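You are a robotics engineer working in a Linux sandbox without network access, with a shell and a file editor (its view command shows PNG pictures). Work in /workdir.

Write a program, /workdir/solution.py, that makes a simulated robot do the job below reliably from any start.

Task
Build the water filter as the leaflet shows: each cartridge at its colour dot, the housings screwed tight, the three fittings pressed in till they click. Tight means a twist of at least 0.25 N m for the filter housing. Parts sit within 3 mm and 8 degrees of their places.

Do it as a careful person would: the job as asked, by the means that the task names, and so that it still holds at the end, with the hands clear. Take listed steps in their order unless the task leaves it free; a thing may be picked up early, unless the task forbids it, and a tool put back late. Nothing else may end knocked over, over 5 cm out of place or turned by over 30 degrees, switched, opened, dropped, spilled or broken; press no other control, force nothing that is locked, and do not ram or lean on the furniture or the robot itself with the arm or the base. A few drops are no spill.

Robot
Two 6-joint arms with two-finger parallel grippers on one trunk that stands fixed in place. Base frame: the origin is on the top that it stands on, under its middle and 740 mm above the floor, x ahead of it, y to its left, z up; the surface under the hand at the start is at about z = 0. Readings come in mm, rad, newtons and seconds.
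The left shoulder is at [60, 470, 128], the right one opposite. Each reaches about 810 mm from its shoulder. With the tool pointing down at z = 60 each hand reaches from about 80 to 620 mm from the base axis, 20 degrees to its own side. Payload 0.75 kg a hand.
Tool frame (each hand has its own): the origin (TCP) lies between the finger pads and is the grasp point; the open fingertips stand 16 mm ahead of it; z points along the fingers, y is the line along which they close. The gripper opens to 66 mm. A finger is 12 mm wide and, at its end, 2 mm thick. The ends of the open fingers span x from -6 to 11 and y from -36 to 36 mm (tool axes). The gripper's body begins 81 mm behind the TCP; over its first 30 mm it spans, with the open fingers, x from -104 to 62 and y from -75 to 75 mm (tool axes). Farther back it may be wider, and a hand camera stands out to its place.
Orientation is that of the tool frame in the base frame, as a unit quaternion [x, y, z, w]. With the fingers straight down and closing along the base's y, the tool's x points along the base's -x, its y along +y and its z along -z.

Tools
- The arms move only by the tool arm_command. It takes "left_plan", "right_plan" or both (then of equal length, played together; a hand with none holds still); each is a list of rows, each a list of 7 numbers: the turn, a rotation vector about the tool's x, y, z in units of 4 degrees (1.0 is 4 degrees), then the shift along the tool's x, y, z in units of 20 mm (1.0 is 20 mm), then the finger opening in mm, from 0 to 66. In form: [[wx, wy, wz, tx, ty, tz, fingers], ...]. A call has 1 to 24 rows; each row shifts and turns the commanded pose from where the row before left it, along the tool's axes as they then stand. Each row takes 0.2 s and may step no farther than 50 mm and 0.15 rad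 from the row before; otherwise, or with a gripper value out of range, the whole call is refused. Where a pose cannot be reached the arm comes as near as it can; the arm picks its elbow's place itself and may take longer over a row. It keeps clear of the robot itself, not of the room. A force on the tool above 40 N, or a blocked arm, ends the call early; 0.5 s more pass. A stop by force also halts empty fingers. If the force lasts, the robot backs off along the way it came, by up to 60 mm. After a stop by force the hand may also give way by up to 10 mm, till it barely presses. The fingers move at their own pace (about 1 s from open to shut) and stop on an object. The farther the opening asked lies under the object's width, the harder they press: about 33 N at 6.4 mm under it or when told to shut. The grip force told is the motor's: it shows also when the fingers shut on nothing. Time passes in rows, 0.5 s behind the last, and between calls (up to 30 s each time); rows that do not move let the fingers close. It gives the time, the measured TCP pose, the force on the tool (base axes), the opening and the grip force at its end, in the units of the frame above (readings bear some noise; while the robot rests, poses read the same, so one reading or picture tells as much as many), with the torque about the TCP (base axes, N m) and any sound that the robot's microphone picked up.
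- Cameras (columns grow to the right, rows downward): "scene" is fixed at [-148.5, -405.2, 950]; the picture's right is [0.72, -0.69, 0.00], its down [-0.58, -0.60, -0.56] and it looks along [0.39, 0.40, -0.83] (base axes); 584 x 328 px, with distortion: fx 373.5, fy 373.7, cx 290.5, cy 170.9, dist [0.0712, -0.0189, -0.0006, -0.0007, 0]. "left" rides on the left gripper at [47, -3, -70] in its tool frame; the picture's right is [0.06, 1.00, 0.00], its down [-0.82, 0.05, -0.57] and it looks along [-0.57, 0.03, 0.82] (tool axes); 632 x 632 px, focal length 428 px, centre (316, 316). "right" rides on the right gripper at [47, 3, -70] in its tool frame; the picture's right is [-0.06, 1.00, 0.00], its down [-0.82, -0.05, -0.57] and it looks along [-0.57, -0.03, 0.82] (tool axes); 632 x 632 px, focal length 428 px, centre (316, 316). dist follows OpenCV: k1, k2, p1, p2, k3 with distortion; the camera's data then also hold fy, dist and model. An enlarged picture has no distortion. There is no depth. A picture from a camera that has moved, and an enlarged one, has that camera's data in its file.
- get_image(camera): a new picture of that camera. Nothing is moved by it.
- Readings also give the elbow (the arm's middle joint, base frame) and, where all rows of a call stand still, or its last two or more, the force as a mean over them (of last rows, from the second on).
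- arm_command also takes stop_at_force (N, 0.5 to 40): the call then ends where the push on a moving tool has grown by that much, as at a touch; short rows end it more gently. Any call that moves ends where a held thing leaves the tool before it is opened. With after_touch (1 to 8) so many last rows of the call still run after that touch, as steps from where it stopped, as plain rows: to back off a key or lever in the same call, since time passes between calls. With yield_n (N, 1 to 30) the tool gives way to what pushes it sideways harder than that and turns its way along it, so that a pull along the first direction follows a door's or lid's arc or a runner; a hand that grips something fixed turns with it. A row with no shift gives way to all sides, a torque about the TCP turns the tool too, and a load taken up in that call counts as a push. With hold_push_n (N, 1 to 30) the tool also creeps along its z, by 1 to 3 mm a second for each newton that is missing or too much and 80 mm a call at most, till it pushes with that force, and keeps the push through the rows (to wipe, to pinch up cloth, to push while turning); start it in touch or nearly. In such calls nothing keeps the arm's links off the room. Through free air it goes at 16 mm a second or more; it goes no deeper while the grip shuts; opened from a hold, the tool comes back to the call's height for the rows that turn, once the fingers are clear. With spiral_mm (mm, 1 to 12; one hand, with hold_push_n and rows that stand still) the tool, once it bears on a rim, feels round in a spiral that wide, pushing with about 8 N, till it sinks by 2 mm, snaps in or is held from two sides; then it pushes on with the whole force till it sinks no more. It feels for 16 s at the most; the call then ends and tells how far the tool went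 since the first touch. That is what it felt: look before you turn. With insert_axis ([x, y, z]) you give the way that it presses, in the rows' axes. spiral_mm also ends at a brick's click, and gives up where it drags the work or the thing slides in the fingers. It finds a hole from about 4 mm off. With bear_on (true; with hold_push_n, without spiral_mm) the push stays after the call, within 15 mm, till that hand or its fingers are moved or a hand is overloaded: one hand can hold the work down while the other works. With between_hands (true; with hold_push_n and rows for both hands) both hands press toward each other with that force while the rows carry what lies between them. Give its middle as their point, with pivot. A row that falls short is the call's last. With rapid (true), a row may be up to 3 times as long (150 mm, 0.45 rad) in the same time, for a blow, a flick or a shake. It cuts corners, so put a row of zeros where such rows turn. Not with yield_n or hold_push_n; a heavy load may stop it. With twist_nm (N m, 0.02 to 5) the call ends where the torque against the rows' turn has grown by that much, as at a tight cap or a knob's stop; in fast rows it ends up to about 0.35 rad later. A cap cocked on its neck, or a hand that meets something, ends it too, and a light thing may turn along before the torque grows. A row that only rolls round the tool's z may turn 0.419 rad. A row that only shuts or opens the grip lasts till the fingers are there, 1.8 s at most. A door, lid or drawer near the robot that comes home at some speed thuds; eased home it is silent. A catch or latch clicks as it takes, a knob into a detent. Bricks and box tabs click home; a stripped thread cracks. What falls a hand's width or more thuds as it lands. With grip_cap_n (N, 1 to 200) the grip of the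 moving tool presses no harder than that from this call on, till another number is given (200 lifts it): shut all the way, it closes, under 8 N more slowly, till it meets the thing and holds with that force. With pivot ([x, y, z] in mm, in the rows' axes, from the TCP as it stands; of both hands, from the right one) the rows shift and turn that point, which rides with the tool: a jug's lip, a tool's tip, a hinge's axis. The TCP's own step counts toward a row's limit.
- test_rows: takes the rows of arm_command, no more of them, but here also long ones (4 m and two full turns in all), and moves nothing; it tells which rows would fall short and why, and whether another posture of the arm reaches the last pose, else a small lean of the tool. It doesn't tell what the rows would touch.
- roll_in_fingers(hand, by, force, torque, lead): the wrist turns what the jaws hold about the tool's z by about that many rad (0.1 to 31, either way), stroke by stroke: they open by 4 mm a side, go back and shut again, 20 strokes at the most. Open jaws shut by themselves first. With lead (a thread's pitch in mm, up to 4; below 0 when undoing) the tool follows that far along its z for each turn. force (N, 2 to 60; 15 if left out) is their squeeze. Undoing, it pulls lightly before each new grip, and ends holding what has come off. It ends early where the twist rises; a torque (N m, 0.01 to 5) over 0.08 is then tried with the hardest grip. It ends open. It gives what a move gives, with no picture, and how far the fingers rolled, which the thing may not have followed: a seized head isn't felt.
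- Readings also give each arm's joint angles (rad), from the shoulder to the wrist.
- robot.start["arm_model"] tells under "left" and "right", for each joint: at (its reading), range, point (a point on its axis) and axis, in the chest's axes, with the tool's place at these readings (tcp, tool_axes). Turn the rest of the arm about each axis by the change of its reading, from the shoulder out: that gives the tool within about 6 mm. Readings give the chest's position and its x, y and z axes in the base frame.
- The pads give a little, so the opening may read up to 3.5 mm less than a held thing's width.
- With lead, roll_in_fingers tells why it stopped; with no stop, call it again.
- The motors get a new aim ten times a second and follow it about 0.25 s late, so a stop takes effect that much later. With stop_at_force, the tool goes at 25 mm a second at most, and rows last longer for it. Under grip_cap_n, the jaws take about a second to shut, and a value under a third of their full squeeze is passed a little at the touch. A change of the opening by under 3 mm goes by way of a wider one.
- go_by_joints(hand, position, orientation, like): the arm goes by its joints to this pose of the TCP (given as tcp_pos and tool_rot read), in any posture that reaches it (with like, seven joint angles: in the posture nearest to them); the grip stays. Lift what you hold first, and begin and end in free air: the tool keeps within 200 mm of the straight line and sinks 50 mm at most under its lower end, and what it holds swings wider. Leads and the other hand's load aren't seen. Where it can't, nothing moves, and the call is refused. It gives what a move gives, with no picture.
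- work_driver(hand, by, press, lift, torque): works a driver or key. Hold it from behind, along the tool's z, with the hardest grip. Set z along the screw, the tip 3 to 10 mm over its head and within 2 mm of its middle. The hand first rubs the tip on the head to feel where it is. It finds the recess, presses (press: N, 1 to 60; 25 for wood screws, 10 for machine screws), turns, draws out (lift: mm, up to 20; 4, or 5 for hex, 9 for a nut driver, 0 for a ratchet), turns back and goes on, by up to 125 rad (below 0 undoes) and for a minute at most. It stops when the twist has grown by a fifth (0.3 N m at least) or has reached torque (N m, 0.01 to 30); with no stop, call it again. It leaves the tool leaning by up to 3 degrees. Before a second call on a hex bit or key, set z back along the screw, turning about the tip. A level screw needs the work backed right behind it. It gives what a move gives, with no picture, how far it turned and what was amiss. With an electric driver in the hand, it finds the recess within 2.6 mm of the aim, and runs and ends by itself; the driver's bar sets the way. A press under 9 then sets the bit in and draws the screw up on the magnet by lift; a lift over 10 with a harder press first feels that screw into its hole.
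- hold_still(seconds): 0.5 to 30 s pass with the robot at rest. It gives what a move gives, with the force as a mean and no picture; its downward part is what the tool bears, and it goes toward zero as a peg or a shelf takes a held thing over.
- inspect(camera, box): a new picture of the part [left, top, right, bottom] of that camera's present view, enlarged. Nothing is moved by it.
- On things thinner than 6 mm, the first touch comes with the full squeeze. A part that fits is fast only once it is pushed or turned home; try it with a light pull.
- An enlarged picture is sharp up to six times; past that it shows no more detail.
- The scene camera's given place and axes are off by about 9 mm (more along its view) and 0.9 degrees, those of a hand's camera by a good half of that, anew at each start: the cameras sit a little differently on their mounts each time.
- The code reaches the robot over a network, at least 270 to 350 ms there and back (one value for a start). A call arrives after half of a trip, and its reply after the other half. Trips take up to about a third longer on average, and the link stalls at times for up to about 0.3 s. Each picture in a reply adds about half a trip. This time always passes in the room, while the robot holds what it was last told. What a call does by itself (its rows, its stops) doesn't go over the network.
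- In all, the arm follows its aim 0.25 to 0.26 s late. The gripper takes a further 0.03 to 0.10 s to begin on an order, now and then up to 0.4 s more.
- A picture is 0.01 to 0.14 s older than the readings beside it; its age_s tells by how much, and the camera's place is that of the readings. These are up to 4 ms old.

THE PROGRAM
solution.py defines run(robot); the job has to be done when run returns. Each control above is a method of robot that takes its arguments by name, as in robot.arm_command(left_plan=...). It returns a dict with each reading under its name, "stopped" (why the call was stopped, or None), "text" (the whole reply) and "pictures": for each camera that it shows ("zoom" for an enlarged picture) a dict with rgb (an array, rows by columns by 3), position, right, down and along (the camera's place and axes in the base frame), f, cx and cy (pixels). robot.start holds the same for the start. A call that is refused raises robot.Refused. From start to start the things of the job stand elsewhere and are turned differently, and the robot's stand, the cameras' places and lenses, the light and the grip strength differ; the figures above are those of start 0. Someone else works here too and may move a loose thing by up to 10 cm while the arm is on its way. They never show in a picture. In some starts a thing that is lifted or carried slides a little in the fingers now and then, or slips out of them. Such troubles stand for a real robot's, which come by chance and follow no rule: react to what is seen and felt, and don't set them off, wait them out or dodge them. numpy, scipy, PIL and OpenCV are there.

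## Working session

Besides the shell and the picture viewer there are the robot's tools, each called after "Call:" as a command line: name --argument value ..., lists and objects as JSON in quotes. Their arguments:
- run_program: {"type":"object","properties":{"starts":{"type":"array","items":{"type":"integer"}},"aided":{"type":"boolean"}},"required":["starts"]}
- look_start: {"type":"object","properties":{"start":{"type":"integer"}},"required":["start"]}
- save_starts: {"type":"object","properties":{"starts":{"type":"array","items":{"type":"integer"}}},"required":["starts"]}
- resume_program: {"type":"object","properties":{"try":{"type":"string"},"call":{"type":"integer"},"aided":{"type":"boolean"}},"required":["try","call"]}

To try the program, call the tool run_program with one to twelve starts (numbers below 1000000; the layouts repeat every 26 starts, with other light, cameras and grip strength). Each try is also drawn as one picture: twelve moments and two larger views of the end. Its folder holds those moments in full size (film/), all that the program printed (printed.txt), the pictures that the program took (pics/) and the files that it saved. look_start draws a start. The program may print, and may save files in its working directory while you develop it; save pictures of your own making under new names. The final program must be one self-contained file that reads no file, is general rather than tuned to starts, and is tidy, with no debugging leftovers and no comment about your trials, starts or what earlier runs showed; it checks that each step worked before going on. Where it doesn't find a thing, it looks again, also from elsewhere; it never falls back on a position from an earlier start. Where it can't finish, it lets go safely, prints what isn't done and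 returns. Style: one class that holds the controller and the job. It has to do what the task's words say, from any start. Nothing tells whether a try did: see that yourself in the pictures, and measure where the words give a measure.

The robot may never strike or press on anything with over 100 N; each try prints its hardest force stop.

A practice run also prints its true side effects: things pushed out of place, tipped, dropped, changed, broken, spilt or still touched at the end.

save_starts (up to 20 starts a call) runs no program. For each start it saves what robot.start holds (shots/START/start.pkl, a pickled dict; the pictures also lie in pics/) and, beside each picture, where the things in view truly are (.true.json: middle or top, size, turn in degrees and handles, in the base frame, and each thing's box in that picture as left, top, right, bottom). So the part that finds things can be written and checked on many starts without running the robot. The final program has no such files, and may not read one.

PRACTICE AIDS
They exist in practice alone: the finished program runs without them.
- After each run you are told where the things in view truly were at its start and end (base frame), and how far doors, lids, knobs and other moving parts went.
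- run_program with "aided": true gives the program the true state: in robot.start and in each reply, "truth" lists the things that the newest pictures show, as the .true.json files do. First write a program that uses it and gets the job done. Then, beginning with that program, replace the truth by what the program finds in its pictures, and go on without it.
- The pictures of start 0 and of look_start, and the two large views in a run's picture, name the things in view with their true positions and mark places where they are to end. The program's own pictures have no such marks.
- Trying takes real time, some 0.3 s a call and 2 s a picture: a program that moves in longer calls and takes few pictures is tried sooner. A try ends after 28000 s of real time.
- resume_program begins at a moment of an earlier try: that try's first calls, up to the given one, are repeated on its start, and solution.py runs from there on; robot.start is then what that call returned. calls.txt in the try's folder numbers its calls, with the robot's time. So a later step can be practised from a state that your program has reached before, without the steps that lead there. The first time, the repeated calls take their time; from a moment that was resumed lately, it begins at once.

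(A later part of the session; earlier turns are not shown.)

```bash
cd /workdir/dev; cat src/i_job.py
```

```text
    # ---- the steps of the job

    def holder(self, thing):
        return next((arm for arm in self.arms if arm.held is thing), None)

    def take_in_hand(self, thing, seat):
        """Gets a part into a grip with which it can be seated. Gives the arm, and the seat turned to suit that grip."""
        seats = seat @ thing.kind.symmetries
        if not self.holder(thing):
            self.locate(thing)
        endings = {arm.name: self.ending_costs(arm, thing, seat) for arm in self.arms}
        if not self.holder(thing):
            self.pick_up(thing, endings)
        for passes in range(4):
            arm = self.holder(thing)
            grip = _, tool, width = arm, inverse(arm.hold), arm.width
            costs = self.seating_costs(arm, thing, seats, tool, np.full(len(seats), width)) + blind_cost(thing.kind, tool, width)
            way = self.passing(thing, grip, endings[self.other(arm).name]) if costs.min() > PASSING_COST else None
            if costs.min() < (way[0] + PASSING_COST * (1 + passes) if way else np.inf):
                return arm, seats[costs.argmin()]
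            way = way or self.passing_twice(thing, grip, endings[arm.name])
            if way:
                snap(self, 'pass ' + thing.kind.name)
                self.hand_over(arm, *way[1:])
        self.put_down(self.holder(thing))
        raise Setback(f"there is no way to bring the {thing.kind.name} to its place")

    def screw_down(self, thing):
        """Turns a housing that stands on its neck, stroke by stroke, till it is tight."""
        arm, width, tools = self.best_stroke(thing)
        stroke, frictions = SPINS[len(tools) - 1] - PROOF_TURN, [0.1]
        self.park(self.other(arm))
        self.set_fingers(arm, opening_for(width))
        for _ in range(int(22 / stroke) + 4):
            self.travel(arm, self.reach(arm, self.where(thing) @ tools[0] @ STAND_OFF))
            self.see_base([self.look(arm)], thing.seat[:3, 3])
            fit = fit_resting(self.past_others([arm.view], thing), HOUSING, self.where(thing), 2)
            if fit.match < LEAST_MERIT:
                raise Setback("the housing is not where it was")
            self.base.pose = moved(place(fit.pose - self.where(thing), 100 * Z) * (1, 1, 0)) @ self.base.pose
            self.grip(arm, thing, tools[0], width)
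            if self.turn(arm, thing, stroke) or self.twisting(arm) > np.median(frictions) + 0.2:
                thing.fast = self.tighten(arm, thing, np.median(frictions) + TIGHT)
            else:
                frictions.append(self.twisting(arm))
            self.let_go(arm, opening_for(width))
            if thing.fast:
                return
        raise Setback("the housing does not come tight")

    def press_home(self, arm, seat):
        """Presses the held fitting into its port, harder each time. Says whether it clicked."""
        for height, sway in ((-3, 0), (-6, 0), (2, 0), (-7, 1.2), (-11, 1.2)):
            if "snap" not in self.heard:
                self.lower(arm, seat, height, sway)
        return "snap" in self.heard

    def put_in(self, thing, seat):
        """Fetches a part, puts it on its seat and lets go."""
        kind, (arm, seat) = thing.kind, self.take_in_hand(thing, seat)
        if not self.hover(arm, seat):
            self.find_base(seat[:3, 3], arm)
            self.hover(arm, seat)
        for rim in kind.rims:
            self.heard = ""
            self.enter(arm, seat, rim)
        snap(self, 'in ' + kind.name)
        clicked = kind.name in PORTS and self.press_home(arm, seat)
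        for sway in (0, 1.5):
            if kind.name not in PORTS and self.offset(arm, seat)[2] > kind.drop + 2.5:
                self.lower(arm, seat, kind.drop - 2, sway)
        self.sight_seat(arm, seat)
        if not clicked and (not -4 < self.offset(arm, seat)[2] < kind.drop + 5 or self.skew(arm, seat) > 0.15):
            raise Setback(f"the {kind.name} sticks")
        thing.seat, thing.fast = moved(THREAD_TOP * Z) @ seat if kind is HOUSING else seat, clicked
        self.let_go(arm)

    def check_seat(self, thing):
        """Makes sure that a part sits where it was put. If not, it counts as loose again."""
        miss = self.examine(thing, thing.seat)
        if miss is None or norm(miss[:3]) > 0.085 or norm(miss[3:]) > 2.6:
            miss = self.examine(thing, thing.seat)
        if miss is not None and norm(miss[:3]) < 0.105 and norm(miss[3:5]) < 2.8:
            if abs(miss[5]) < 2.5 and (thing.fast or thing.kind.name not in PORTS):
                return
            if thing.kind is HOUSING:
                thing.seat, thing.fast = moved(miss[5] * Z) @ thing.seat, False
                return
        thing.pose = self.where(thing) @ (UPRIGHT if miss is None else untwist(miss))
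        thing.seat, thing.fast, thing.fallen = None, False, True
        raise Setback(f"the {thing.kind.name} does not sit right")

    def recover(self, arm):
        """After a setback, notes what a hand has lost and draws it away from the work."""
        with contextlib.suppress(Setback):
            if arm.held:
                self.check_grip(arm)
        with contextlib.suppress(Setback):
            if not arm.held and arm.opening == 0:
                self.set_fingers(arm, opening_for(arm.gap))
            for _ in range(7):
                ways = [self.tool(arm), moved(20 * Z) @ self.tool(arm)] + [self.tool(arm) @ moved(-20 * Z)] * (not arm.held)
                rooms = self.leeway(arm, joints_for(arm.build, np.array(ways)), arm.gap, self.bodies(arm), self.load(arm), 2)
                if rooms[0] > 8:
                    break
                self.slide(arm, ways[1 + rooms[1:].argmax()], 6, free=False)

    def make_room(self, thing):
        """Moves a loose part that is in the way of a thing, or the spout, which may lie over one that does not show."""
        hiders = [other for other in self.things if other.kind is SPOUT and other is not thing and other.seat is None]
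        for other in (hiders if thing.pose is NOWHERE else self.neighbours(thing, 50.0))[:1]:
            self.locate(other)
            self.pick_up(other, {arm.name: grip_table(other.kind.name).costs for arm in self.arms})
            self.put_down(self.holder(other))

    def install(self, thing, seat):
        """Puts a part in its place and makes it fast. After a setback it tries again, and in other ways."""
        for attempt in range(ATTEMPTS):
            self.whim = min(attempt, 3.0)
            try:
                for arm in self.arms:
                    if arm.held and (arm.held is not thing or attempt % 3 == 0):
                        self.put_down(arm)
                if thing.seat is None and not self.holder(thing):
                    if attempt in (3, 6):
                        self.find_base(seat[:3, 3], self.nearer(self.base))
                    if attempt in (2, 5):
                        self.make_room(thing)
                    if attempt == 4 and not thing.handled:
                        thing.pose, thing.not_at = NOWHERE, [thing.pose]
                if thing.seat is None:
                    self.put_in(thing, seat)
                self.check_seat(thing)
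                if thing.kind is HOUSING and not thing.fast:
                    snap(self, 'screw')
                    self.screw_down(thing)
                    self.check_seat(thing)
                if thing.fast or thing.kind is not HOUSING:
                    return
            except (Setback, self.robot.Refused) as setback:
                print("Setback:", setback)
                say('SETBACK', setback)
                snap(self, 'setback')
                for arm in self.arms:
                    self.recover(arm)
                if attempt:
                    self.park_both()
        raise Setback(f"the {thing.kind.name} could not be put in")

    def prepare(self):
        """Calibrates the arms, finds the things and gives the steps of the leaflet as (part, seat) pairs."""
        for step in (self.calibrate, self.take_stock, self.read_dots):
            for attempts_left in (2, 1, 0):
                try:
                    colours = step()
                    break
                except Setback as setback:
                    print("Setback:", setback)
                    if not attempts_left:
                        raise
        kinds = [SEAL] * 3 + [CARTRIDGES[colour] for colour in colours] + [HOUSING] * 3 + [ELBOW, STOPPER, SPOUT]
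        return list(zip(kinds, moved(NECKS * 3 + list(PORTS.values()))))

    def build(self):
        """Does the whole job. Whatever comes of it, the hands end empty and clear of the work."""
        try:
            self.steps = self.steps or self.prepare()
            while self.steps:
                kind, seat = self.steps[0]
                snap(self, 'before ' + kind.name)
                spare = [thing for thing in self.things if thing.kind is kind and thing.seat is None]
                self.install(min(spare, key=lambda thing: norm(thing.pose[:3, 3] - self.base.pose[:3, 3])), seat)
                del self.steps[0]
        except Setback as setback:
            print("Giving up:", setback)
            print("Not done:", ", ".join(kind.name for kind, _ in self.steps) or "everything")
        for arm in self.arms:
            for step in (self.put_down, self.put_down, self.let_go):
                with contextlib.suppress(Setback):
                    if arm.held:
                        step(arm)
        self.park_both()


def run(robot):
    FilterBuilder(robot).build()
```

```bash
cd /workdir/dev; cat src/e_motion.py src/g_plan.py
```

```text
# -------------------------------------------------------------------------------------------------------- the job

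JOINT_REACH = np.array([500, 500, 400, 200, 250, 150])      # mm by which a rad of each joint counts as travel
LEAST_STEP = np.array([0.5, 0.5, 0.6, 1.5, 1.2, 5]) * 1e-3  # smaller corrections are lost in a joint's friction
WRIST = np.array([0, 0, 0, 1, 1, 0])
LEAST_MERIT = 0.3
ATTEMPTS = 8
PASSING_COST = 10
TIGHT, PROOF_TURN = 0.38, 0.2                               # a tight housing gives this torque (N m) within this turn
STAND_OFF = moved(-40 * Z)                                  # from a grip, back to where the last look is taken
NOWHERE = moved(-2000 * Z)                                  # the pose of a thing that has not been found


class Setback(Exception):
    """A step did not come off."""


class FilterBuilder:
    """The controller of both arms, and the job."""

    def __init__(self, robot):
        self.robot, self.heard = robot, ""
        self.left, self.right = self.arms = [
            Record(name=hand, drawn=make_build(hand), build=make_build(hand), trim=ORIGIN, opening=WIDE_OPEN, held=None,
                   hold=None, width=0, bias=np.zeros(6), play=PLAY, view=None) for hand in SIDE]
        self.things, self.base, self.keep_out, self.walls = [], None, UNSURVEYED, ROOM_HIGH.copy()
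        self.table, self.whim, self.steps = None, 0.0, []
        self.read(robot.start)
        for arm in self.arms:
            arm.aim, arm.aim_known = self.eased(arm, arm.q), False

    # ---- readings and commands

    def read(self, reply):
        self.heard += reply.get("text") or ""
        for arm in self.arms:
            arm.reading = pose(Rotation.from_quat(reply[arm.name + "_tool_rot"]).as_rotvec(), reply[arm.name + "_tcp_pos"])
            arm.q = joints_for(arm.drawn, moved(arm.trim) @ arm.reading, 1)
            arm.gap, arm.force = reply[arm.name + "_finger_gap"], np.array(reply[arm.name + "_contact_force"])
            arm.torque = np.array(reply[arm.name + "_ft_torque"])
        return reply

    def other(self, arm):
        return self.right if arm is self.left else self.left

    def tool(self, arm):
        return tool_pose(arm.build, arm.q)

    def send(self, arm, aims, **options):
        """Moves the joints' aims through the given ones, a row each. Gives why the robot stopped, if it did."""
        rows = []
        for aim in aims:
            for parts in itertools.count(1):
                poses = tool_pose(arm.drawn, np.linspace(arm.aim, aim, parts + 1))
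                steps = twist(inverse(poses[:-1]) @ poses[1:])
                if norm(steps[:, :3], axis=1).max() < 0.149 and norm(steps[:, 3:], axis=1).max() < 49:
                    break
            rows += np.c_[steps[:, :3] / np.radians(4), steps[:, 3:] / 20, [arm.opening] * parts].round(8).tolist()
            arm.aim = aim
        for chunk in np.array_split(rows, -(-len(rows) // 24)):
            reply = self.read(self.robot.arm_command(**{arm.name + "_plan": chunk.tolist()}, **options))
            stopped = reply["stopped"] or ("fell short" if "out of reach" in reply["text"] else None)
            if stopped:
                break
        else:
            stopped = "went astray" if abs(self.eased(arm, arm.q) - arm.aim).max() > 0.2 else None
        if stopped:
            arm.aim, arm.aim_known = arm.q + arm.bias, False
        return stopped

    def set_aim(self, arm):
        """Rows only change the robot's aim, so where that is in doubt it is set outright. This needs free air."""
        aim = self.eased(arm, arm.q)
        T = tool_pose(arm.drawn, aim)
        with contextlib.suppress(self.robot.Refused):
            self.read(self.robot.go_by_joints(hand=arm.name, position=T[:3, 3].tolist(), like=np.insert(aim, 2, 0).tolist(),
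                                              orientation=Rotation.from_matrix(T[:3, :3]).as_quat().tolist()))
            arm.aim, arm.aim_known = aim, True

    def eased(self, arm, q):
        """The aim at which the joints, standing at q, push neither way."""
        return q + arm.bias - sag(arm.drawn, q)

    def leads(self, arm, path):
        """The aims that lead the joints along a path, each ahead by its play; where they end, and their last headings."""
        path = np.array([arm.q, *path])
        away = abs(path - arm.q) > LEAST_STEP
        anchor, heading, aims = arm.q, np.sign(path[away.argmax(0), range(6)] - arm.q), []
        for q, offset in zip(path, self.eased(arm, path) - path):
            going = abs(q - anchor) > LEAST_STEP
            anchor, heading = np.where(going, q, anchor), np.where(going, np.sign(q - anchor), heading)
            aims.append(anchor + heading * arm.play + offset)
        return aims, anchor, heading

    def drive(self, arm, path, free=True, fine=False):
        """Moves the joints along a path and eases them. Free moves teach bias and play; fine ones end with a look."""
        aims, end, heading = self.leads(arm, path)
        stopped = self.send(arm, [*aims, aims[-1], aims[-1], self.eased(arm, end)])
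        if stopped:
            raise Setback(f"the {arm.name} arm {stopped}")
        if fine:
            self.look(arm)
        if free:
            miss = np.clip(end - arm.q, -0.012, 0.012)
            arm.bias = np.clip(arm.bias + 0.55 * miss, -0.03, 0.03)
            arm.play = np.clip(arm.play + 0.2 * miss * heading, 0.5 * PLAY, 1.7 * PLAY)

    def set_fingers(self, arm, opening):
        """Lets the arm rest and moves the fingers."""
        rows = 3 + int(min(abs(opening - arm.gap), 25 if opening == 0 else WIDE_OPEN) / 11)
        arm.opening = float(np.clip(opening, 0, WIDE_OPEN))
        self.send(arm, [self.eased(arm, arm.q)] * rows)

    def reach(self, arm, T):
        q = joints_for(arm.build, T)
        if joint_room(q).min() < -0.07:
            raise Setback(f"a pose is out of the {arm.name} arm's reach")
        return q

    def slide(self, arm, T, pace=12.0, free=True):
        """Moves the tool straight to T, by at most pace mm a row."""
        start = self.tool(arm)
        way = twist(inverse(start) @ T)
        shares = paced(max(norm(way[3:]) / pace, norm(way[:3]) / 0.1))
        self.drive(arm, self.reach(arm, start @ untwist(np.outer(shares, way))), free)

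    def settle(self, arm, T, point=10 * Z, within=2.0):
        """Brings the tool to T, correcting till the given point of it is within so many mm of its place."""
        for _ in range(4):
            miss = inverse(T) @ self.tool(arm)
            if norm(place(miss, point) - point) < within and norm(twist(miss)[:3]) < 0.012:
                return
            self.slide(arm, T)

    # ---- keeping clear

    def where(self, thing):
        for arm in self.arms:
            if arm.held is thing:
                return self.tool(arm) @ arm.hold
        return thing.pose if thing.seat is None else self.base.pose @ thing.seat

    def arm_bodies(self, arm, q, gap):
        frames = chain(arm.build, q)
        rods = [(a[0], b[0], radius, radius, 0) for a, b, radius in limbs(frames)]
        bounds = [(*(end + side), 0, 0, 0, 0) for rod in rods for end in rod[:2] for side in (-40, 40)]
        return [(hand_shape(round(gap)), frames[-1]), (make_shape(rods, skin=bounds), np.eye(4))]

    def bodies(self, arm=None, but=(), keep_out=True):
        """All that stands in the room, but for some things; for an arm also the other arm."""
        bodies = FIXTURES + self.keep_out * keep_out + [(thing.kind.solid, self.where(thing)) for thing in self.things
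                                             if not any(thing is spared for spared in (*but, arm and arm.held))]
        if arm:
            bodies += self.arm_bodies(self.other(arm), self.other(arm).q, self.other(arm).gap)
        return bodies

    def free_room(self, points, bodies, far):
        return np.minimum(clearance(points, bodies, far), np.minimum(points - ROOM_LOW, self.walls - points).min(-1))

    def rooms(self, arm, q, gap, bodies, load=None, thinning=1, far=46.5):
        """For each posture the room (mm) at points of arm, hand and load, and the room that each point needs."""
        frames = chain(arm.build, np.atleast_2d(q))
        hand = hand_shape(round(gap)).skin[::thinning, :3]
        points, (upper, fore, wrist) = apply(frames[-1], hand), limbs(frames)
        parts = [(self.free_room(points, bodies, far), hand_margin(hand)), (limb_distance(points[:, ::2], *upper), 8),
                 (3 * limb_distance(points[:, ::2], *fore), 1), (self.free_room(apply(frames[1], UPPER_ARM), (), far), 6)]
        for start, end, radius in (fore, wrist):
            parts.append((self.free_room(start + (end - start) * np.linspace(0, 1, 9)[:, None], bodies, radius + far) - radius, 6))
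        if load is not None:
            parts.append((self.free_room(apply(frames[-1], load), bodies, far), 1))
        return np.hstack([room for room, _ in parts]), np.hstack([np.broadcast_to(need, room.shape[1]) for room, need in parts])

    def leeway(self, *args):
        """For each posture the least room (mm, up to 40) that there is to spare."""
        return np.subtract(*self.rooms(*args)).min(1)

    def load(self, arm):
        return apply(arm.hold, arm.held.kind.points) if arm.held else None

    def route(self, arm, goal, berth=20.0):
        """Postures through which the arm comes to the goal, keeping the berth except near both ends."""
        bodies, load, ends = self.bodies(arm), self.load(arm), np.array([arm.q, goal])
        end_room, tools = self.leeway(arm, ends, arm.gap, bodies, load, 2), tool_pose(arm.build, ends)

        def clear(q):
            away = norm((q[:, None] - ends) * JOINT_REACH, axis=-1)
            return self.leeway(arm, q, arm.gap, bodies, load, 2) >= np.minimum(berth, (end_room - 2 + away / 12).min(1))

        aside = [moved(h * Z) @ tools @ moved(-back * Z) for h in (0, 60, 130, 220) for back in (0, 60, 130)][1:]
        mixed = ends[0] + RANDOM.uniform(-0.1, 1.1, (50, 6)) * (ends[1] - ends[0]) + RANDOM.normal(0, 0.15, (50, 6))
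        lifted = np.r_[ends, ends, mixed] - np.outer(np.r_[0.2, 0.2, 0.45, 0.45, RANDOM.uniform(0, 0.7, 50)], np.eye(6)[1])
        nodes = np.clip(np.r_[joints_for(arm.build, np.concatenate(aside)), lifted], JOINT_LOW, JOINT_HIGH)
        nodes = np.r_[ends, nodes[clear(nodes)][:45]]
        apart = norm((nodes[:, None] - nodes) * JOINT_REACH, axis=-1)
        queue, reached = [(0, 0, [0])], set()
        while queue:
            _, cost, way = heapq.heappop(queue)
            if way[-1] in reached or len(way) > 1 and not all(
                    clear(np.linspace(*nodes[way[-2:]], int(apart[way[-2], way[-1]] / step) + 3)).all() for step in (90, 15)):
                continue
            if way[-1] == 1:
                return nodes[way]
            reached.add(way[-1])
            for node in set(range(len(nodes))) - reached:
                further = cost + apart[way[-1], node] + 80
                heapq.heappush(queue, (further + apart[node, 1], further, way + [node]))
        if berth > 10:
            return self.route(arm, goal, berth / 2)
        raise Setback(f"there is no free way for the {arm.name} arm")

    def travel(self, arm, goal):
        """Takes the arm through free air to a posture."""
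        if not arm.aim_known:
            self.set_aim(arm)
        if norm((goal - arm.q) * JOINT_REACH) < 4:
            return
        path = []
        for a, b in itertools.pairwise(self.route(arm, goal)):
            poses = tool_pose(arm.drawn, np.linspace(a, b, 11))
            steps = twist(inverse(poses[:-1]) @ poses[1:])
            rows = 10 * max(norm(steps[:, 3:], axis=1).max() / 40, norm(steps[:, :3], axis=1).max() / 0.14)
            path += list(a + np.outer(paced(rows), b - a))
        self.drive(arm, path)

    def park(self, arm):
        """Takes the arm up and out of the other's way."""
        parked = np.array([0.1, -0.3, 1.35, 0, 1.75, 0])
        if norm((parked - arm.q) * JOINT_REACH) > 30:
            self.travel(arm, parked)

    def park_both(self):
        for arm in self.arms * 2:
            with contextlib.suppress(Setback):
                self.park(arm)


    # ---- choosing grips

    def rate(self, arm, tools, widths, shifts, thing):
        """The cost of each tool pose for gripping a thing that is moved by the shifts; infinite where it won't do."""
        ways = [tools, tools @ moved(-14 * Z), tools @ STAND_OFF, *(moved(shift) @ tools for shift in shifts)]
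        q, bodies = joints_for(arm.build, np.array(ways), 2), self.bodies(but=[thing])
        inside = np.where(np.ptp(q, axis=0).max(-1) < 1.2, joint_room(q).min(0), -1)
        comfort = np.where(inside > 0, 4.0, 0)
        for width, postures in itertools.product(set(widths), q):
            some = np.flatnonzero((widths == width) & (comfort > 1))
            room, need = self.rooms(arm, postures[some], opening_for(width), bodies, far=26.0)
            comfort[some] = np.minimum(comfort[some], (room / need).min(1))
        lean = angle_between(tools[:, :3, 2], -Z)
        costs = 2 * ramp(inside, 0.25, 0) + 5 * ramp(comfort, 4, 1) ** 2 + 1.5 * lean ** 2
        costs += 16 * ramp(q[..., 2].min(0), 0.95, 0.5) ** 2    # an arm at full stretch cannot correct
        return np.where(comfort > 1, costs + self.whim * RANDOM.random(len(costs)), np.inf)

    def way_out(self, thing):
        """The shifts by which a thing comes free: straight up, or first out from under what hangs over it."""
        boards = [other for other in self.things if other.kind is BOARD or other.kind is BAR]
        points, bodies = apply(thing.pose, thing.kind.points), self.bodies(but=[thing, *boards])
        least = min(clearance(points + 4 * Z, bodies).min(), 3) - 0.5
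        for length in (0, 30, 70, 120, 170):
            ways = [np.array([4 * Z, 4 * Z + aside, 45 * Z + aside]) for aside in length * spin(Z, SPINS[:24 if length else 1])[:, :3, 0]]
            rooms = np.array([clearance(points + np.linspace(way[:2], way[1:], 25).reshape(-1, 1, 3), bodies).min(1) for way in ways])
            if (rooms.min(1) > least).any():
                return ways[np.argmax(np.where(rooms.min(1) > least, rooms.mean(1), -np.inf))][0 if length else 2:]
        return np.array([45 * Z])

    def seating_costs(self, arm, thing, seat, tools, widths):
        return self.rate(arm, self.base.pose @ moved(thing.kind.drop * Z) @ seat @ tools, widths,
                         [(thing.kind.rims[0] + 20) * Z], thing)

    def ending_costs(self, arm, thing, seat):
        """For each grip in the part's table, the cost of seating it with that grip."""
        table = grip_table(thing.kind.name)
        least = np.full(table.groups.max() + 1, np.inf)
        np.minimum.at(least, table.groups, self.seating_costs(arm, thing, seat, table.tools, table.widths))
        return least[table.groups] + table.costs + table.blind_costs

    def meeting(self, thing, grips):
        """A pose in which both arms can hold a part, each with its (arm, tool, width); None if there is none."""
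        poses = pose(Rotation.random(2500, random_state=RANDOM).as_rotvec(), RANDOM.uniform((170, -130, 170), (430, 130, 340), (2500, 3)))
        poses = poses @ moved(-thing.kind.shape.middle)
        postures = [joints_for(arm.build, np.array([poses @ tool, poses @ tool @ STAND_OFF]), 2) for arm, tool, _ in grips]
        inside = joint_room(np.concatenate(postures)).min(0)
        costs = poses[:, 2, 3] / 200 + 2 * ramp(inside, 0.4, 0) + sum(abs(q[0, :, 3:]).sum(1) for q in postures) / 4
        for i in [i for i in np.argsort(costs) if inside[i] > 0.1][:60]:
            if all(self.leeway(arm, q[:, i], opening_for(width), self.bodies(but=[thing])
                               + self.arm_bodies(self.other(arm), others[0, i], width)[1:],
                               apply(inverse(tool), thing.kind.points), 3).min() > 20
                   for (arm, tool, width), q, others in zip(grips, postures, postures[::-1])):
                return poses[i]
        return None

    def passing(self, thing, grip, costs):
        """The best way to pass a part on from a grip, given the other hand's costs: (cost, index, pose) or None."""
        table, (arm, tool, width) = grip_table(thing.kind.name), grip
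        choice = partners(table, np.flatnonzero(costs < np.inf), tool, width)
        costs = costs + 1.5 * (1 + table.tools[:, :3, 2] @ tool[:3, 2])
        for i in sorted(choice, key=lambda i: costs[i])[:8]:
            T = self.meeting(thing, [grip, (self.other(arm), table.tools[i], table.widths[i])])
            if T is not None:
                return costs[i], i, T
        return None

    def passing_twice(self, thing, grip, costs):
        """As passing, but such that the first hand can take the part back with a grip of finite cost."""
        table = grip_table(thing.kind.name)
        between, choice = np.full(len(costs), np.inf), partners(table, np.arange(len(costs)), *grip[1:])
        for i in np.argsort(costs + RANDOM.random(len(costs)))[:5]:
            some = partners(table, choice, table.tools[i], table.widths[i])
            between[some] = np.minimum(between[some], costs[i] + table.costs[some] + table.tools[some, :3, 2] @ table.tools[i, :3, 2])
        return self.passing(thing, grip, between)

    def first_grip(self, thing, endings, shifts):
        """The arm and the grip with which to pick a part up, so that it is seated with the fewest changes of hand."""
        table = grip_table(thing.kind.name)
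        picks = np.array([self.rate(arm, thing.pose @ table.tools, table.widths, shifts, thing) + table.costs for arm in self.arms])
        totals = picks + np.minimum([endings[arm.name] for arm in self.arms], 6 * PASSING_COST)
        order = [divmod(k, picks.shape[1]) for k in np.argsort(picks + 2 * RANDOM.random(picks.shape), axis=None)[:14] if picks.flat[k] < np.inf]
        say('grips', (picks < np.inf).sum(1), [(e < np.inf).sum() for e in endings.values()], (totals < np.inf).sum(1), totals.min())
        for changes, (k, i) in itertools.product((1, 2), order):
            arm = self.arms[k]
            last = endings[self.other(arm).name if changes == 1 else arm.name]
            if picks[k, i] + PASSING_COST * changes + last.min() < totals.min() - 3:
                way = (self.passing if changes == 1 else self.passing_twice)(thing, (arm, table.tools[i], table.widths[i]), last)
                totals[k, i] = min(totals[k, i], picks[k, i] + PASSING_COST * changes + (way[0] if way else np.inf))
        if totals.min() == np.inf:
            raise Setback(f"there is no way to grip the {thing.kind.name}")
        k, i = divmod(totals.argmin(), totals.shape[1])
        say('pick', self.arms[k].name, table.widths[i], 'cost', picks[k, i], totals.min(), 'lean', np.degrees(angle_between((thing.pose @ table.tools[i])[:3, 2], -Z)), shifts[-1])
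        return self.arms[k], i

    def best_stroke(self, thing):
        """The arm, the jaws' width and the row of grips through which a housing on its neck is best turned."""
        table, strokes = grip_table(thing.kind.name), []
        for arm in self.arms:
            tools = self.where(thing) @ table.tools
            costs, q = self.rate(arm, tools, table.widths, [], thing), joints_for(arm.build, tools)
            for group in set(table.groups[table.costs < 2]):
                run = []
                for i in np.tile(np.flatnonzero(table.groups == group)[::-1], 2):
                    run = run[-23:] + [i] if run and abs(q[i] - q[run[-1]]).max() < 0.6 else [i]
                    run = run * bool(costs[i] < np.inf)
                    if len(run) > 2:
                        lean = angle_between(tools[i, :3, 2], -Z)
                        strokes.append((20 / (len(run) - 1) + costs[run].max() / 2 + 3 * lean - table.widths[i] / 10, arm, run))
        if not strokes:
            raise Setback("there is no way to turn the housing")
        _, arm, run = min(strokes, key=lambda stroke: stroke[0])
        say('stroke', arm.name, table.widths[run[0]], len(run), 'lean', np.degrees(angle_between(table.tools[run[0], :3, 2], -Z)))
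        return arm, table.widths[run[0]], table.tools[run]
```

```bash
cd /workdir/dev; cat src/h_act.py; W=130 ./ev 030_45 ' base \[|fit#.* base|gap |lowered|hold' | sed -n '/before elbow/,$p' | head -70
```

```text
    # ---- handling

    def grip(self, arm, thing, tool, width):
        """From the stand-off, shuts the fingers on a thing."""
        T = self.where(thing) @ tool
        self.settle(arm, T @ moved(-22 * Z), within=1.5)
        self.slide(arm, T, 6, free=False)
        if norm(place(inverse(T) @ self.tool(arm), 10 * Z) - 10 * Z) > 1.5:
            self.slide(arm, T, 6, free=False)
        say('at grip', twist(inverse(T) @ self.tool(arm)) * [57, 57, 57, 1, 1, 1])
        self.set_fingers(arm, 0)
        say('gap', arm.gap, 'of', width)
        if not width - 4.5 < arm.gap < width + 2:
            self.let_go(arm, opening_for(max(width, arm.gap)))
            raise Setback(f"the fingers missed the {thing.kind.name}")

    def let_go(self, arm, opening=None):
        """Opens the fingers and draws them back."""
        if arm.held:
            arm.held.pose, arm.held = self.where(arm.held), None
        self.set_fingers(arm, opening or opening_for(arm.width))
        self.slide(arm, self.tool(arm) @ STAND_OFF, 8)

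    def check_grip(self, arm):
        if arm.gap < arm.width - 5:
            say('lost', arm.gap, arm.width)
            thing, T = arm.held, self.where(arm.held)
            thing.pose, arm.held = moved(place(T, thing.kind.shape.middle) * (1, 1, 0)) @ thing.kind.rests[0], None
            thing.fallen = True
            raise Setback(f"the {thing.kind.name} has slipped out of the fingers")

    def pick_up(self, thing, endings):
        shifts, table = self.way_out(thing), grip_table(thing.kind.name)
        arm, i = self.first_grip(thing, endings, shifts)
        self.park(self.other(arm))
        self.set_fingers(arm, opening_for(table.widths[i]))
        self.travel(arm, self.reach(arm, thing.pose @ table.tools[i] @ STAND_OFF))
        fit = fit_resting(self.past_others([self.look(arm)], thing), thing.kind, thing.pose, 2)
        if fit.merit < LEAST_MERIT:
            raise Setback(f"the {thing.kind.name} is not where it was")
        thing.pose = fit.pose
        self.grip(arm, thing, table.tools[i], table.widths[i])
        arm.held, arm.hold, arm.width, start = thing, inverse(table.tools[i]), table.widths[i], self.tool(arm)
        thing.handled, thing.not_at = True, []
        for shift in shifts:
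            self.slide(arm, moved(shift) @ start, 8, free=False)
        self.check_grip(arm)

    def put_down(self, arm):
        """Lays the held part on a free spot of the table."""
        thing, count = arm.held, 1500
        spots = moved(RANDOM.uniform((100, -450, 0), (480, 450, 0), (count, 3))) @ spin(Z, RANDOM.choice(SPINS, count))
        spots = spots @ RANDOM.choice(thing.kind.rests, count) @ RANDOM.choice(thing.kind.symmetries, count)
        lowest = apply(spots, thing.kind.points)[..., 2].min(1)
        tips = apply(spots @ inverse(arm.hold), hand_shape(opening_for(arm.width)).skin[:, :3])[..., 2].min(1)
        spots = moved(np.outer(np.clip(lowest - tips + 1, 0.5, 5) - lowest, Z)) @ spots
        room = clearance(apply(spots, thing.kind.points[::5]), self.bodies(but=[thing]), 70.0).min(1)
        spots, room = spots[room > 20], room[room > 20]
        costs = self.rate(arm, spots @ inverse(arm.hold), np.full(len(spots), arm.width), [45 * Z], thing)
        costs += abs(spots[:, 1, 3]) / 150 - room / 15
        if not (costs < np.inf).any():
            raise Setback(f"there is no place to put the {thing.kind.name} down")
        T = spots[costs.argmin()] @ inverse(arm.hold)
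        self.park(self.other(arm))
        self.travel(arm, self.reach(arm, moved(45 * Z) @ T))
        self.slide(arm, moved(10 * Z) @ T)
        self.slide(arm, T, 3, free=False)
        self.let_go(arm)

    def hand_over(self, giver, index, T):
        """Passes the held part, at the pose T, into the other hand."""
        taker, thing = self.other(giver), giver.held
        tool, width = grip_table(thing.kind.name).tools[index], grip_table(thing.kind.name).widths[index]
        self.park(taker)
        self.set_fingers(taker, opening_for(width))
        self.travel(giver, self.reach(giver, T @ inverse(giver.hold)))
        self.check_grip(giver)
        self.see_hold(giver, [self.look(giver)])
        self.travel(taker, self.reach(taker, self.where(thing) @ tool @ STAND_OFF))
        self.check_grip(giver)
        self.see_hold(giver, [self.look(taker)])
        self.grip(taker, thing, tool, width)
        taker.held, taker.hold, taker.width, giver.held = thing, inverse(tool), width, None
        self.let_go(giver)
        self.check_grip(taker)

    def carrying(self, arm, seat, height):
        """The tool pose that has the held part so high over its seat."""
        return self.base.pose @ moved(height * Z) @ seat @ inverse(arm.hold)

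    def offset(self, arm, seat):
        """Where the held part is from its seat, in the base's axes."""
        return (inverse(self.base.pose) @ self.where(arm.held) - seat)[:3, 3]

    def skew(self, arm, seat):
        """The angle by which the held part is turned from its seat."""
        turn = twist(inverse(self.base.pose @ seat) @ self.where(arm.held))
        return norm(turn[:2] if arm.held.kind.is_round else turn[:3])

    def sight_seat(self, arm, seat):
        """Finds the held part and its seat in the arm's latest view. Gives what see_hold and see_base say."""
        self.check_grip(arm)
        seen = self.see_hold(arm, [arm.view]), self.see_base([arm.view], seat[:3, 3])
        say('offset', '' if all(seen) else seen, self.offset(arm, seat), 'tilt', np.degrees(twist(inverse(self.base.pose @ seat) @ self.where(arm.held))[:3]))
        return seen

    def lower(self, arm, seat, height, sway=0.0, free=False):
        """Lowers the held part to a height over its seat.

        The wrist, which has the least play, centres the part first, and may sway it in circles to find the opening.
        """
        miss, frames = self.offset(arm, seat), chain(arm.build, arm.q)
        lever = 1000 * joint_torques(arm.build, frames, self.where(arm.held)[:3, 3], self.base.pose[:3, :2].T) * WRIST
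        steering = np.linalg.solve(lever.T @ lever + 900 * np.eye(6), lever.T).T
        centred, shares = arm.q - miss[:2] @ steering, paced(16 if sway else abs(miss[2] - height) / 3)
        down = self.reach(arm, moved(np.outer(shares, (height - miss[2]) * Z)) @ tool_pose(arm.build, centred))
        circles = sway * spin(Z, 6 * np.pi * shares)[:, :2, 0] * ramp(shares, 1, 0.9)[:, None]
        self.drive(arm, [centred, *(down + circles @ steering)], free, fine=True)
        say('lowered to', height, self.offset(arm, seat), arm.force, 'sway' * bool(sway))

    def hover(self, arm, seat):
        """Brings the held part over its seat and looks at both. Says whether the base was seen there."""
        self.park(self.other(arm))
        self.travel(arm, self.reach(arm, self.carrying(arm, seat, arm.held.kind.rims[0] + 20)))
        snap(self, 'hover ' + arm.held.kind.name)
        self.look(arm)
        return self.sight_seat(arm, seat)[1]

    def enter(self, arm, seat, rim):
        """Brings the held part a little way past the height at which it may catch on a rim."""
        kind = arm.held.kind
        for tries_left in (2, 1, 0):
            self.settle(arm, self.carrying(arm, seat, rim + 12), arm.hold[:3, 3])
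            self.lower(arm, seat, rim + 7, free=True)
            part_seen, base_seen = self.sight_seat(arm, seat)
            doubtful = tries_left and (not part_seen or base_seen is False)
            if doubtful or self.skew(arm, seat) > 0.06 or norm(self.offset(arm, seat)[:2]) > 4:
                continue
            self.lower(arm, seat, rim + 3, free=True)
            for sway in (0, 1.2, 2.0):
                self.lower(arm, seat, max(rim - 9, kind.drop - 4), sway)
                self.sight_seat(arm, seat)
                offset, skew = self.offset(arm, seat), self.skew(arm, seat)
                if offset[2] < max(rim - 5, kind.drop + 1) and norm(offset[:2]) < 3 and skew < 0.1:
                    return
                self.slide(arm, moved(3 * Z) @ self.tool(arm), free=False)
                if skew > 0.12:
                    break
            self.slide(arm, moved(17 * Z) @ self.tool(arm), 6, free=False)
        raise Setback(f"the {kind.name} does not go in")

    def turn(self, arm, thing, angle):
        """Turns a gripped housing down its thread, slowly near the seal. Says whether a torque stopped it."""
        start, axis, height, angles = self.tool(arm), self.where(thing), thing.seat[2, 3] - DECK, [0.0]
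        while angles[-1] < angle:
            angles.append(min(angles[-1] + (0.03 if height - angles[-1] * LEAD < SEAL_TOP + 0.3 else 0.12), angle))
        angles = np.array(angles)
        path = self.reach(arm, axis @ pose(np.outer(-angles, Z), np.outer(-angles * LEAD, Z)) @ inverse(axis) @ start)
        aims = self.leads(arm, path)[0][1:] + bearing(arm.build, path, 8)
        stopped = self.send(arm, aims[[0, 0]]) or self.send(arm, aims[1:], twist_nm=0.2)
        turned = angles[norm(path - arm.q, axis=1).argmin()]
        thing.seat = moved(-min(turned * LEAD, height - SEAL_TOP) * Z) @ thing.seat
        say('turned', turned, 'of', angle, 'height', thing.seat[2, 3] - DECK, arm.force, arm.torque, arm.gap)
        return stopped is not None

    def twisting(self, arm):
        """The torque with which the hand twists clockwise, seen from above, with the friction of its own joints."""
        return arm.torque @ arm.reading[:3, :3] @ self.tool(arm)[2, :3]

    def tighten(self, arm, thing, torque):
        """Twists a gripped housing on in small steps. Says whether it stood up to the torque.

        The hand bears on the housing meanwhile, or the base would turn along.
        """
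        start, axis, angle = self.tool(arm), self.where(thing), 0.01
        ends = self.reach(arm, axis @ spin(Z, np.array([0, -PROOF_TURN])) @ inverse(axis) @ start)
        lead = np.clip((ends[1] - arm.q) / 0.005, -1, 1) * arm.play
        while angle < PROOF_TURN:
            q = ends[0] + angle / PROOF_TURN * (ends[1] - ends[0])
            if self.send(arm, [self.eased(arm, q) + lead + bearing(arm.build, q, 11 + 50 * angle)] * 5):
                break
            say('proof', angle, arm.force, arm.torque, self.twisting(arm))
            if self.twisting(arm) > torque:
                return True
            angle += np.clip((torque - self.twisting(arm)) / 9, 0.01, 0.035)
        return False
[700] SNAP before elbow
[704] fit#277 elbow m0.45 t0.62 q0.58 n161 [0.1 0.6 -1.6] true-[-4.9 -2. 1.3]
[704] fit#278 elbow m0.47 t0.67 q0.65 n161 [0.1 0. -0.8] true-[-5. -2. 2.2]
[704] fit#279 elbow m0.47 t0.67 q0.65 n161 [0.1 0. -0.8] true-[-5. -2. 2.2]
[704] discover elbow [(0.44, array([607., -265., 7.])), (0.14, array([620., -270., 21.])), (0.12, array([614., -277., 21.]))]
[704] fit#280 elbow m0.45 t0.62 q0.58 n161 [0. 0. -0.1] true-[-5. -2. 1.4]
[704] fit#281 elbow m0.47 t0.67 q0.65 n161 [0.1 0. -0.8] true-[-5. -2. 2.2]
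[704] fit#282 elbow m0.47 t0.67 q0.65 n161 [0.1 0. -0.8] true-[-5. -2. 2.2]
[704] grips [0 0] [67, 2] [0 0] inf
[704] SETBACK there is no way to grip the elbow
[704] SNAP setback
[708] fit#283 elbow m0.60 t0.68 q0.69 n167 [0.1 -0.2 0.4] true-[-5.1 -1.8 1.]
[708] fit#284 elbow m0.64 t0.73 q0.75 n154 [0.1 -0. -0.6] true-[-5.2 -1.7 1.6]
[708] fit#285 elbow m0.64 t0.73 q0.75 n154 [0.1 -0. -0.6] true-[-5.2 -1.7 1.6]
[708] grips [0 1] [67, 2] [0 1] 66.10
[708] pick right 14 cost 6.10 33.02 lean 15.21 [0. 0. 45.]
[712] fit#286 elbow m0.43 t0.59 q0.56 n60 [0.1 0.5 0.1] true-[-5.1 -2.3 0.9]
[717] at grip [-0.18 0.19 0.25 -0.11 0.34 -1.17]
[719] SNAP pass elbow
[722] fit#287 elbow m0.16 t0.61 q0.50 n20 [-1.7 -3.6 0.] true-[-3.3 4. -0.4]
[722] fit#288 elbow m0.19 t0.64 q0.60 n23 [-0.8 -0.6 -1.6] true-[-4.2 1. 1.3]
[724] fit#289 elbow m0.74 t0.79 q0.76 n66 [1.5 3.2 -2.3] true-[-5.5 1.2 1.]
[724] fit#290 elbow m0.74 t0.79 q0.77 n66 [1.6 3.2 -2.3] true-[-5.5 1.1 1.]
[730] at grip [0.25 0.02 0.27 -0.39 -1.55 0.08]
[733] SNAP pass elbow
[738] fit#291 elbow m0.75 t0.77 q0.70 n46 [-0.8 0.6 0.3] true-[-4.2 0.5 0.7]
[738] fit#292 elbow m0.76 t0.76 q0.70 n46 [-0.8 0.6 0.3] true-[-4.2 0.5 0.7]
[740] fit#293 elbow m0.33 t0.65 q0.65 n70 [1.9 1.7 0.5] true-[-6.4 -0.3 0.6]
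[740] fit#294 elbow m0.33 t0.66 q0.64 n70 [2. 2.1 0.4] true-[-6.4 -0.7 0.7]
[743] at grip [-0.15 0.01 0.05 -0.71 -0.58 -0.31]
[748] SETBACK there is no free way for the right arm
[748] SNAP setback
[749] SETBACK there is no free way for the right arm
[749] SNAP setback
[749] SETBACK there is no place to put the elbow down
[749] SNAP setback
[749] SETBACK there is no free way for the right arm
[749] SNAP setback
[749] SETBACK there is no free way for the right arm
[749] SNAP setback
[749] SETBACK there is no place to put the elbow down
[749] SNAP setback
[749] SETBACK there is no free way for the right arm
[749] SNAP setback
[750] robot: heard: thud
[751] robot: heard: thud, thud, thud
[753] END [('housea', -85, 0, 31, 120), ('oracar', -85, 0, 78, 300), ('blacar', 0, 0, 78, 262), ('grecar', 85, 1, 78, 194), ('filh
[753] SNAP end
```

```bash
cd /workdir/dev; cat fake.py; cat wrap.py | head -80; cat m6.py; sed -n '740,753p' /workdir/runs/030_start45/calls.txt | cut -c1-200
```

```text
"""kinematic stand-in for the robot, to try code paths offline"""
import os; os.environ['PARTS']='abcdefghijk'
from lib import *
import lib
exec(open('/workdir/dev/wrap.py').read(),vars(lib)); from lib import *
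class Fake:
    class Refused(Exception): pass
    def __init__(s):
        s.T={h:pose(np.pi*Y,(340,-170*SIDE[h],240)) for h in SIDE}; s.gap={h:66 for h in SIDE}; s.start=s.reply(); s.rows=0
    def reply(s):
        r=dict(stopped=None,text='')
        for h in SIDE: r.update({h+'_tool_rot':Rotation.from_matrix(s.T[h][:3,:3]).as_quat(),h+'_tcp_pos':s.T[h][:3,3],h+'_finger_gap':s.gap[h],h+'_contact_force':[0]*3,h+'_ft_torque':[0]*3})
        return r
    def arm_command(s,**k):
        for h in SIDE:
            for r in k.get(h+'_plan',[]): s.T[h]=s.T[h]@pose(np.radians(4)*np.array(r[:3]),20*np.array(r[3:6])); s.gap[h]=r[6]; s.rows+=1
        return s.reply()
    def go_by_joints(s,hand,position,orientation,like):
        s.T[hand]=pose(Rotation.from_quat(orientation).as_rotvec(),position); return s.reply()
def loadrun(run):
    L=pickle.load(open(f'/workdir/runs/{run}/log.pkl','rb')); L['run']=run
    L['files']=[f for f in sorted(glob.glob(f'/workdir/runs/{run}/pics/*.png'),key=lambda f:int(os.path.basename(f).split('_')[0])) if not os.path.basename(f).startswith('000') and 'scene' not in f and 'zoom' not in f]
    return L
def getview(L,i):
    d=L['views'][i]; p=dict(L['calls'][d['call']-1]['pics'][d['hand']]); p['rgb']=cv2.imread(L['files'][i-len(L['views'])])[...,::-1]
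    v=make_view(p,d['tool'],d['mount'],d['gap']); v.index=i; v.hand=d['hand']; return v
def getjob(L,tag='end'):
    job=FilterBuilder(Fake()); restore(job,[s for s in L['snaps'] if tag in(s[1],s[0])][0][2]); return job
def truth(L,last=False):
    seen={}
    for c in L['calls']:
        for t in c['r'].get('truth') or []:
            seen[(t['name'],tuple(np.round(np.array(t['centre'])/3)))]=t
    return list(seen.values())


# ======================= development wrapper (not part of the final program)
import pickle, time, traceback, copy
np.set_printoptions(legacy='1.25', precision=2, suppress=True, linewidth=200)
LOG = dict(calls=[], views=[], events=[], snaps=[], fits=[])
JOB = []
def say(*a):
    LOG['events'].append(f"[{len(LOG['calls'])}] " + ' '.join(f'{x:.2f}' if isinstance(x, (float, np.floating)) else str(x) for x in a))
def keep(views, kind, guess, fit):
    by = [f.name for f in traceback.extract_stack()[-5:-2]]
    if 'discover' in by: return
    LOG['fits'].append(dict(views=[getattr(v, 'index', -1) for v in views], kind=kind.name, guess=guess, pose=fit.pose, merit=fit.merit, by=by, call=len(LOG['calls'])))
    m = place(fit.pose, kind.shape.middle); tr = getattr(JOB[0].robot, 'truth', None) if JOB else None
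    tr = [np.array(t['centre']) - m for t in tr or [] if t['name'].endswith(kind.name.split()[-1])]
    say(f"fit#{len(LOG['fits']) - 1}", kind.name, f'm{fit.merit:.2f} t{fit.match:.2f} q{fit.quality:.2f} n{fit.count}', (m - place(guess, kind.shape.middle)).round(1), 'true-' + str(min(tr, key=norm).round(1)) if tr else '')
class Tap:
    def __init__(s, robot): s._r = robot; s.start = robot.start; s.Refused = robot.Refused; s.truth = None
    def __getattr__(s, name):
        def f(**k):
            t = time.time(); r = getattr(s._r, name)(**k)
            if r.get('truth'): s.truth = r['truth']
            extra = ' | '.join(l for l in r['text'].split('\n') if not l.startswith(('left_', 'right_', 'chest', 'left joints', 'right joints', 'clock')))
            LOG['calls'].append(dict(name=name, args={a: (len(b) if 'plan' in a else b) for a, b in k.items()}, dt=time.time() - t, extra=extra,
                r={a: b for a, b in r.items() if a not in ('pictures', 'text')}, aim={a.name: a.aim for a in JOB[0].arms}, bias={a.name: a.bias.copy() for a in JOB[0].arms},
                pics={c: {a: b for a, b in p.items() if a != 'rgb'} for c, p in r.get('pictures', {}).items()}))
            if name != 'get_image' and extra.strip(' |'): say('  robot:', extra[:400])
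            return r
        return f
_look = FilterBuilder.look
def look(self, arm):
    v = _look(self, arm); v.index = len(LOG['views'])
    LOG['views'].append(dict(call=len(LOG['calls']), hand=arm.name, q=arm.q, tool=self.tool(arm), mount=arm.build.mount, gap=arm.gap, reading=arm.reading,
        by=[f.name for f in traceback.extract_stack()[-6:-1]]))
    return v
FilterBuilder.look = look
KINDS = {k.name: k for k in [v for v in globals().values() if isinstance(v, Record) and hasattr(v, 'rests')] + list(CARTRIDGES.values())}
class Pk(pickle.Pickler):
    def persistent_id(s, o): return 'NOWHERE' if o is NOWHERE else o.name if isinstance(o, Record) and hasattr(o, 'rests') else None
class Un(pickle.Unpickler):
    def persistent_load(s, n): return NOWHERE if n == 'NOWHERE' else KINDS[n]
def snap(job, tag):
    import io
    d = {k: v for k, v in vars(job).items() if k not in ('robot', 'left', 'right', 'heard')}
    d['arms'] = [Record(**{k: v for k, v in vars(a).items() if k not in ('view', 'picture')}) for a in job.arms]
    b = io.BytesIO(); Pk(b).dump(d); LOG['snaps'].append((len(LOG['calls']), tag, b.getvalue())); say('SNAP', tag)
def restore(job, data):
    import io
    fresh = job.left; vars(job).update(Un(io.BytesIO(data)).load()); job.left, job.right = job.arms
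    for t in job.things:
        vars(t).setdefault('handled', False); t.not_at = []
        if t.pose[2, 3] < -1000: t.pose = NOWHERE
    for a in job.arms:
        a.view = None
        for k, v in vars(fresh).items(): vars(a).setdefault(k, v)
def run(robot):
    t0, c0 = time.time(), time.process_time(); job = FilterBuilder(Tap(robot)); JOB.append(job)
    try: main(job)
    except Exception: say(traceback.format_exc()); print(traceback.format_exc().splitlines()[-1][-150:])
    finally:
        snap(job, 'end')
        print(f"calls {len(LOG['calls'])} pics {len(LOG['views'])} real {time.time() - t0:.0f} cpu {time.process_time() - c0:.0f}")
        pickle.dump(LOG, open('log.pkl', 'wb')); open('events.txt', 'w').write('\n'.join(LOG['events']) + '\n')
def verdict(job):
    """true end state, in the base's frame (aided runs)"""
    job.robot.get_image(camera='scene'); tr=job.robot.truth
    if not tr: return
    yaw=lambda t:t['yaw']
    b=[t for t in tr if t['name']=='water filter base'][0]; B=inverse(pose(np.radians(yaw(b))*Z,np.multiply(b['centre'],(1,1,0))))
    say('END',[(t['name'].split()[0][:3]+t['name'].split()[-1][:3],*place(B,t['centre']).round().astype(int).tolist(),int(yaw(t)-yaw(b))%360) for t in tr if 'yaw' in t and not any(w in t['name'] for w in('base','board','leaflet'))])
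def main(job):
    if STATE: restore(job,STATE); job.read(job.robot.start); [job.look(a) for a in job.arms]
    job.build(); verdict(job)
740 2024.5 s get_image
741 2027.4 s arm_command
742 2029.4 s arm_command
743 2032.4 s arm_command
744 2034.3 s arm_command
745 2036.1 s arm_command
746 2039.4 s arm_command
747 2044.1 s arm_command
748 2048.5 s arm_command
749 2056.3 s arm_command
750 2068.2 s arm_command
751 2071.6 s arm_command
752 2073.9 s arm_command
753 2074.3 s get_image
```

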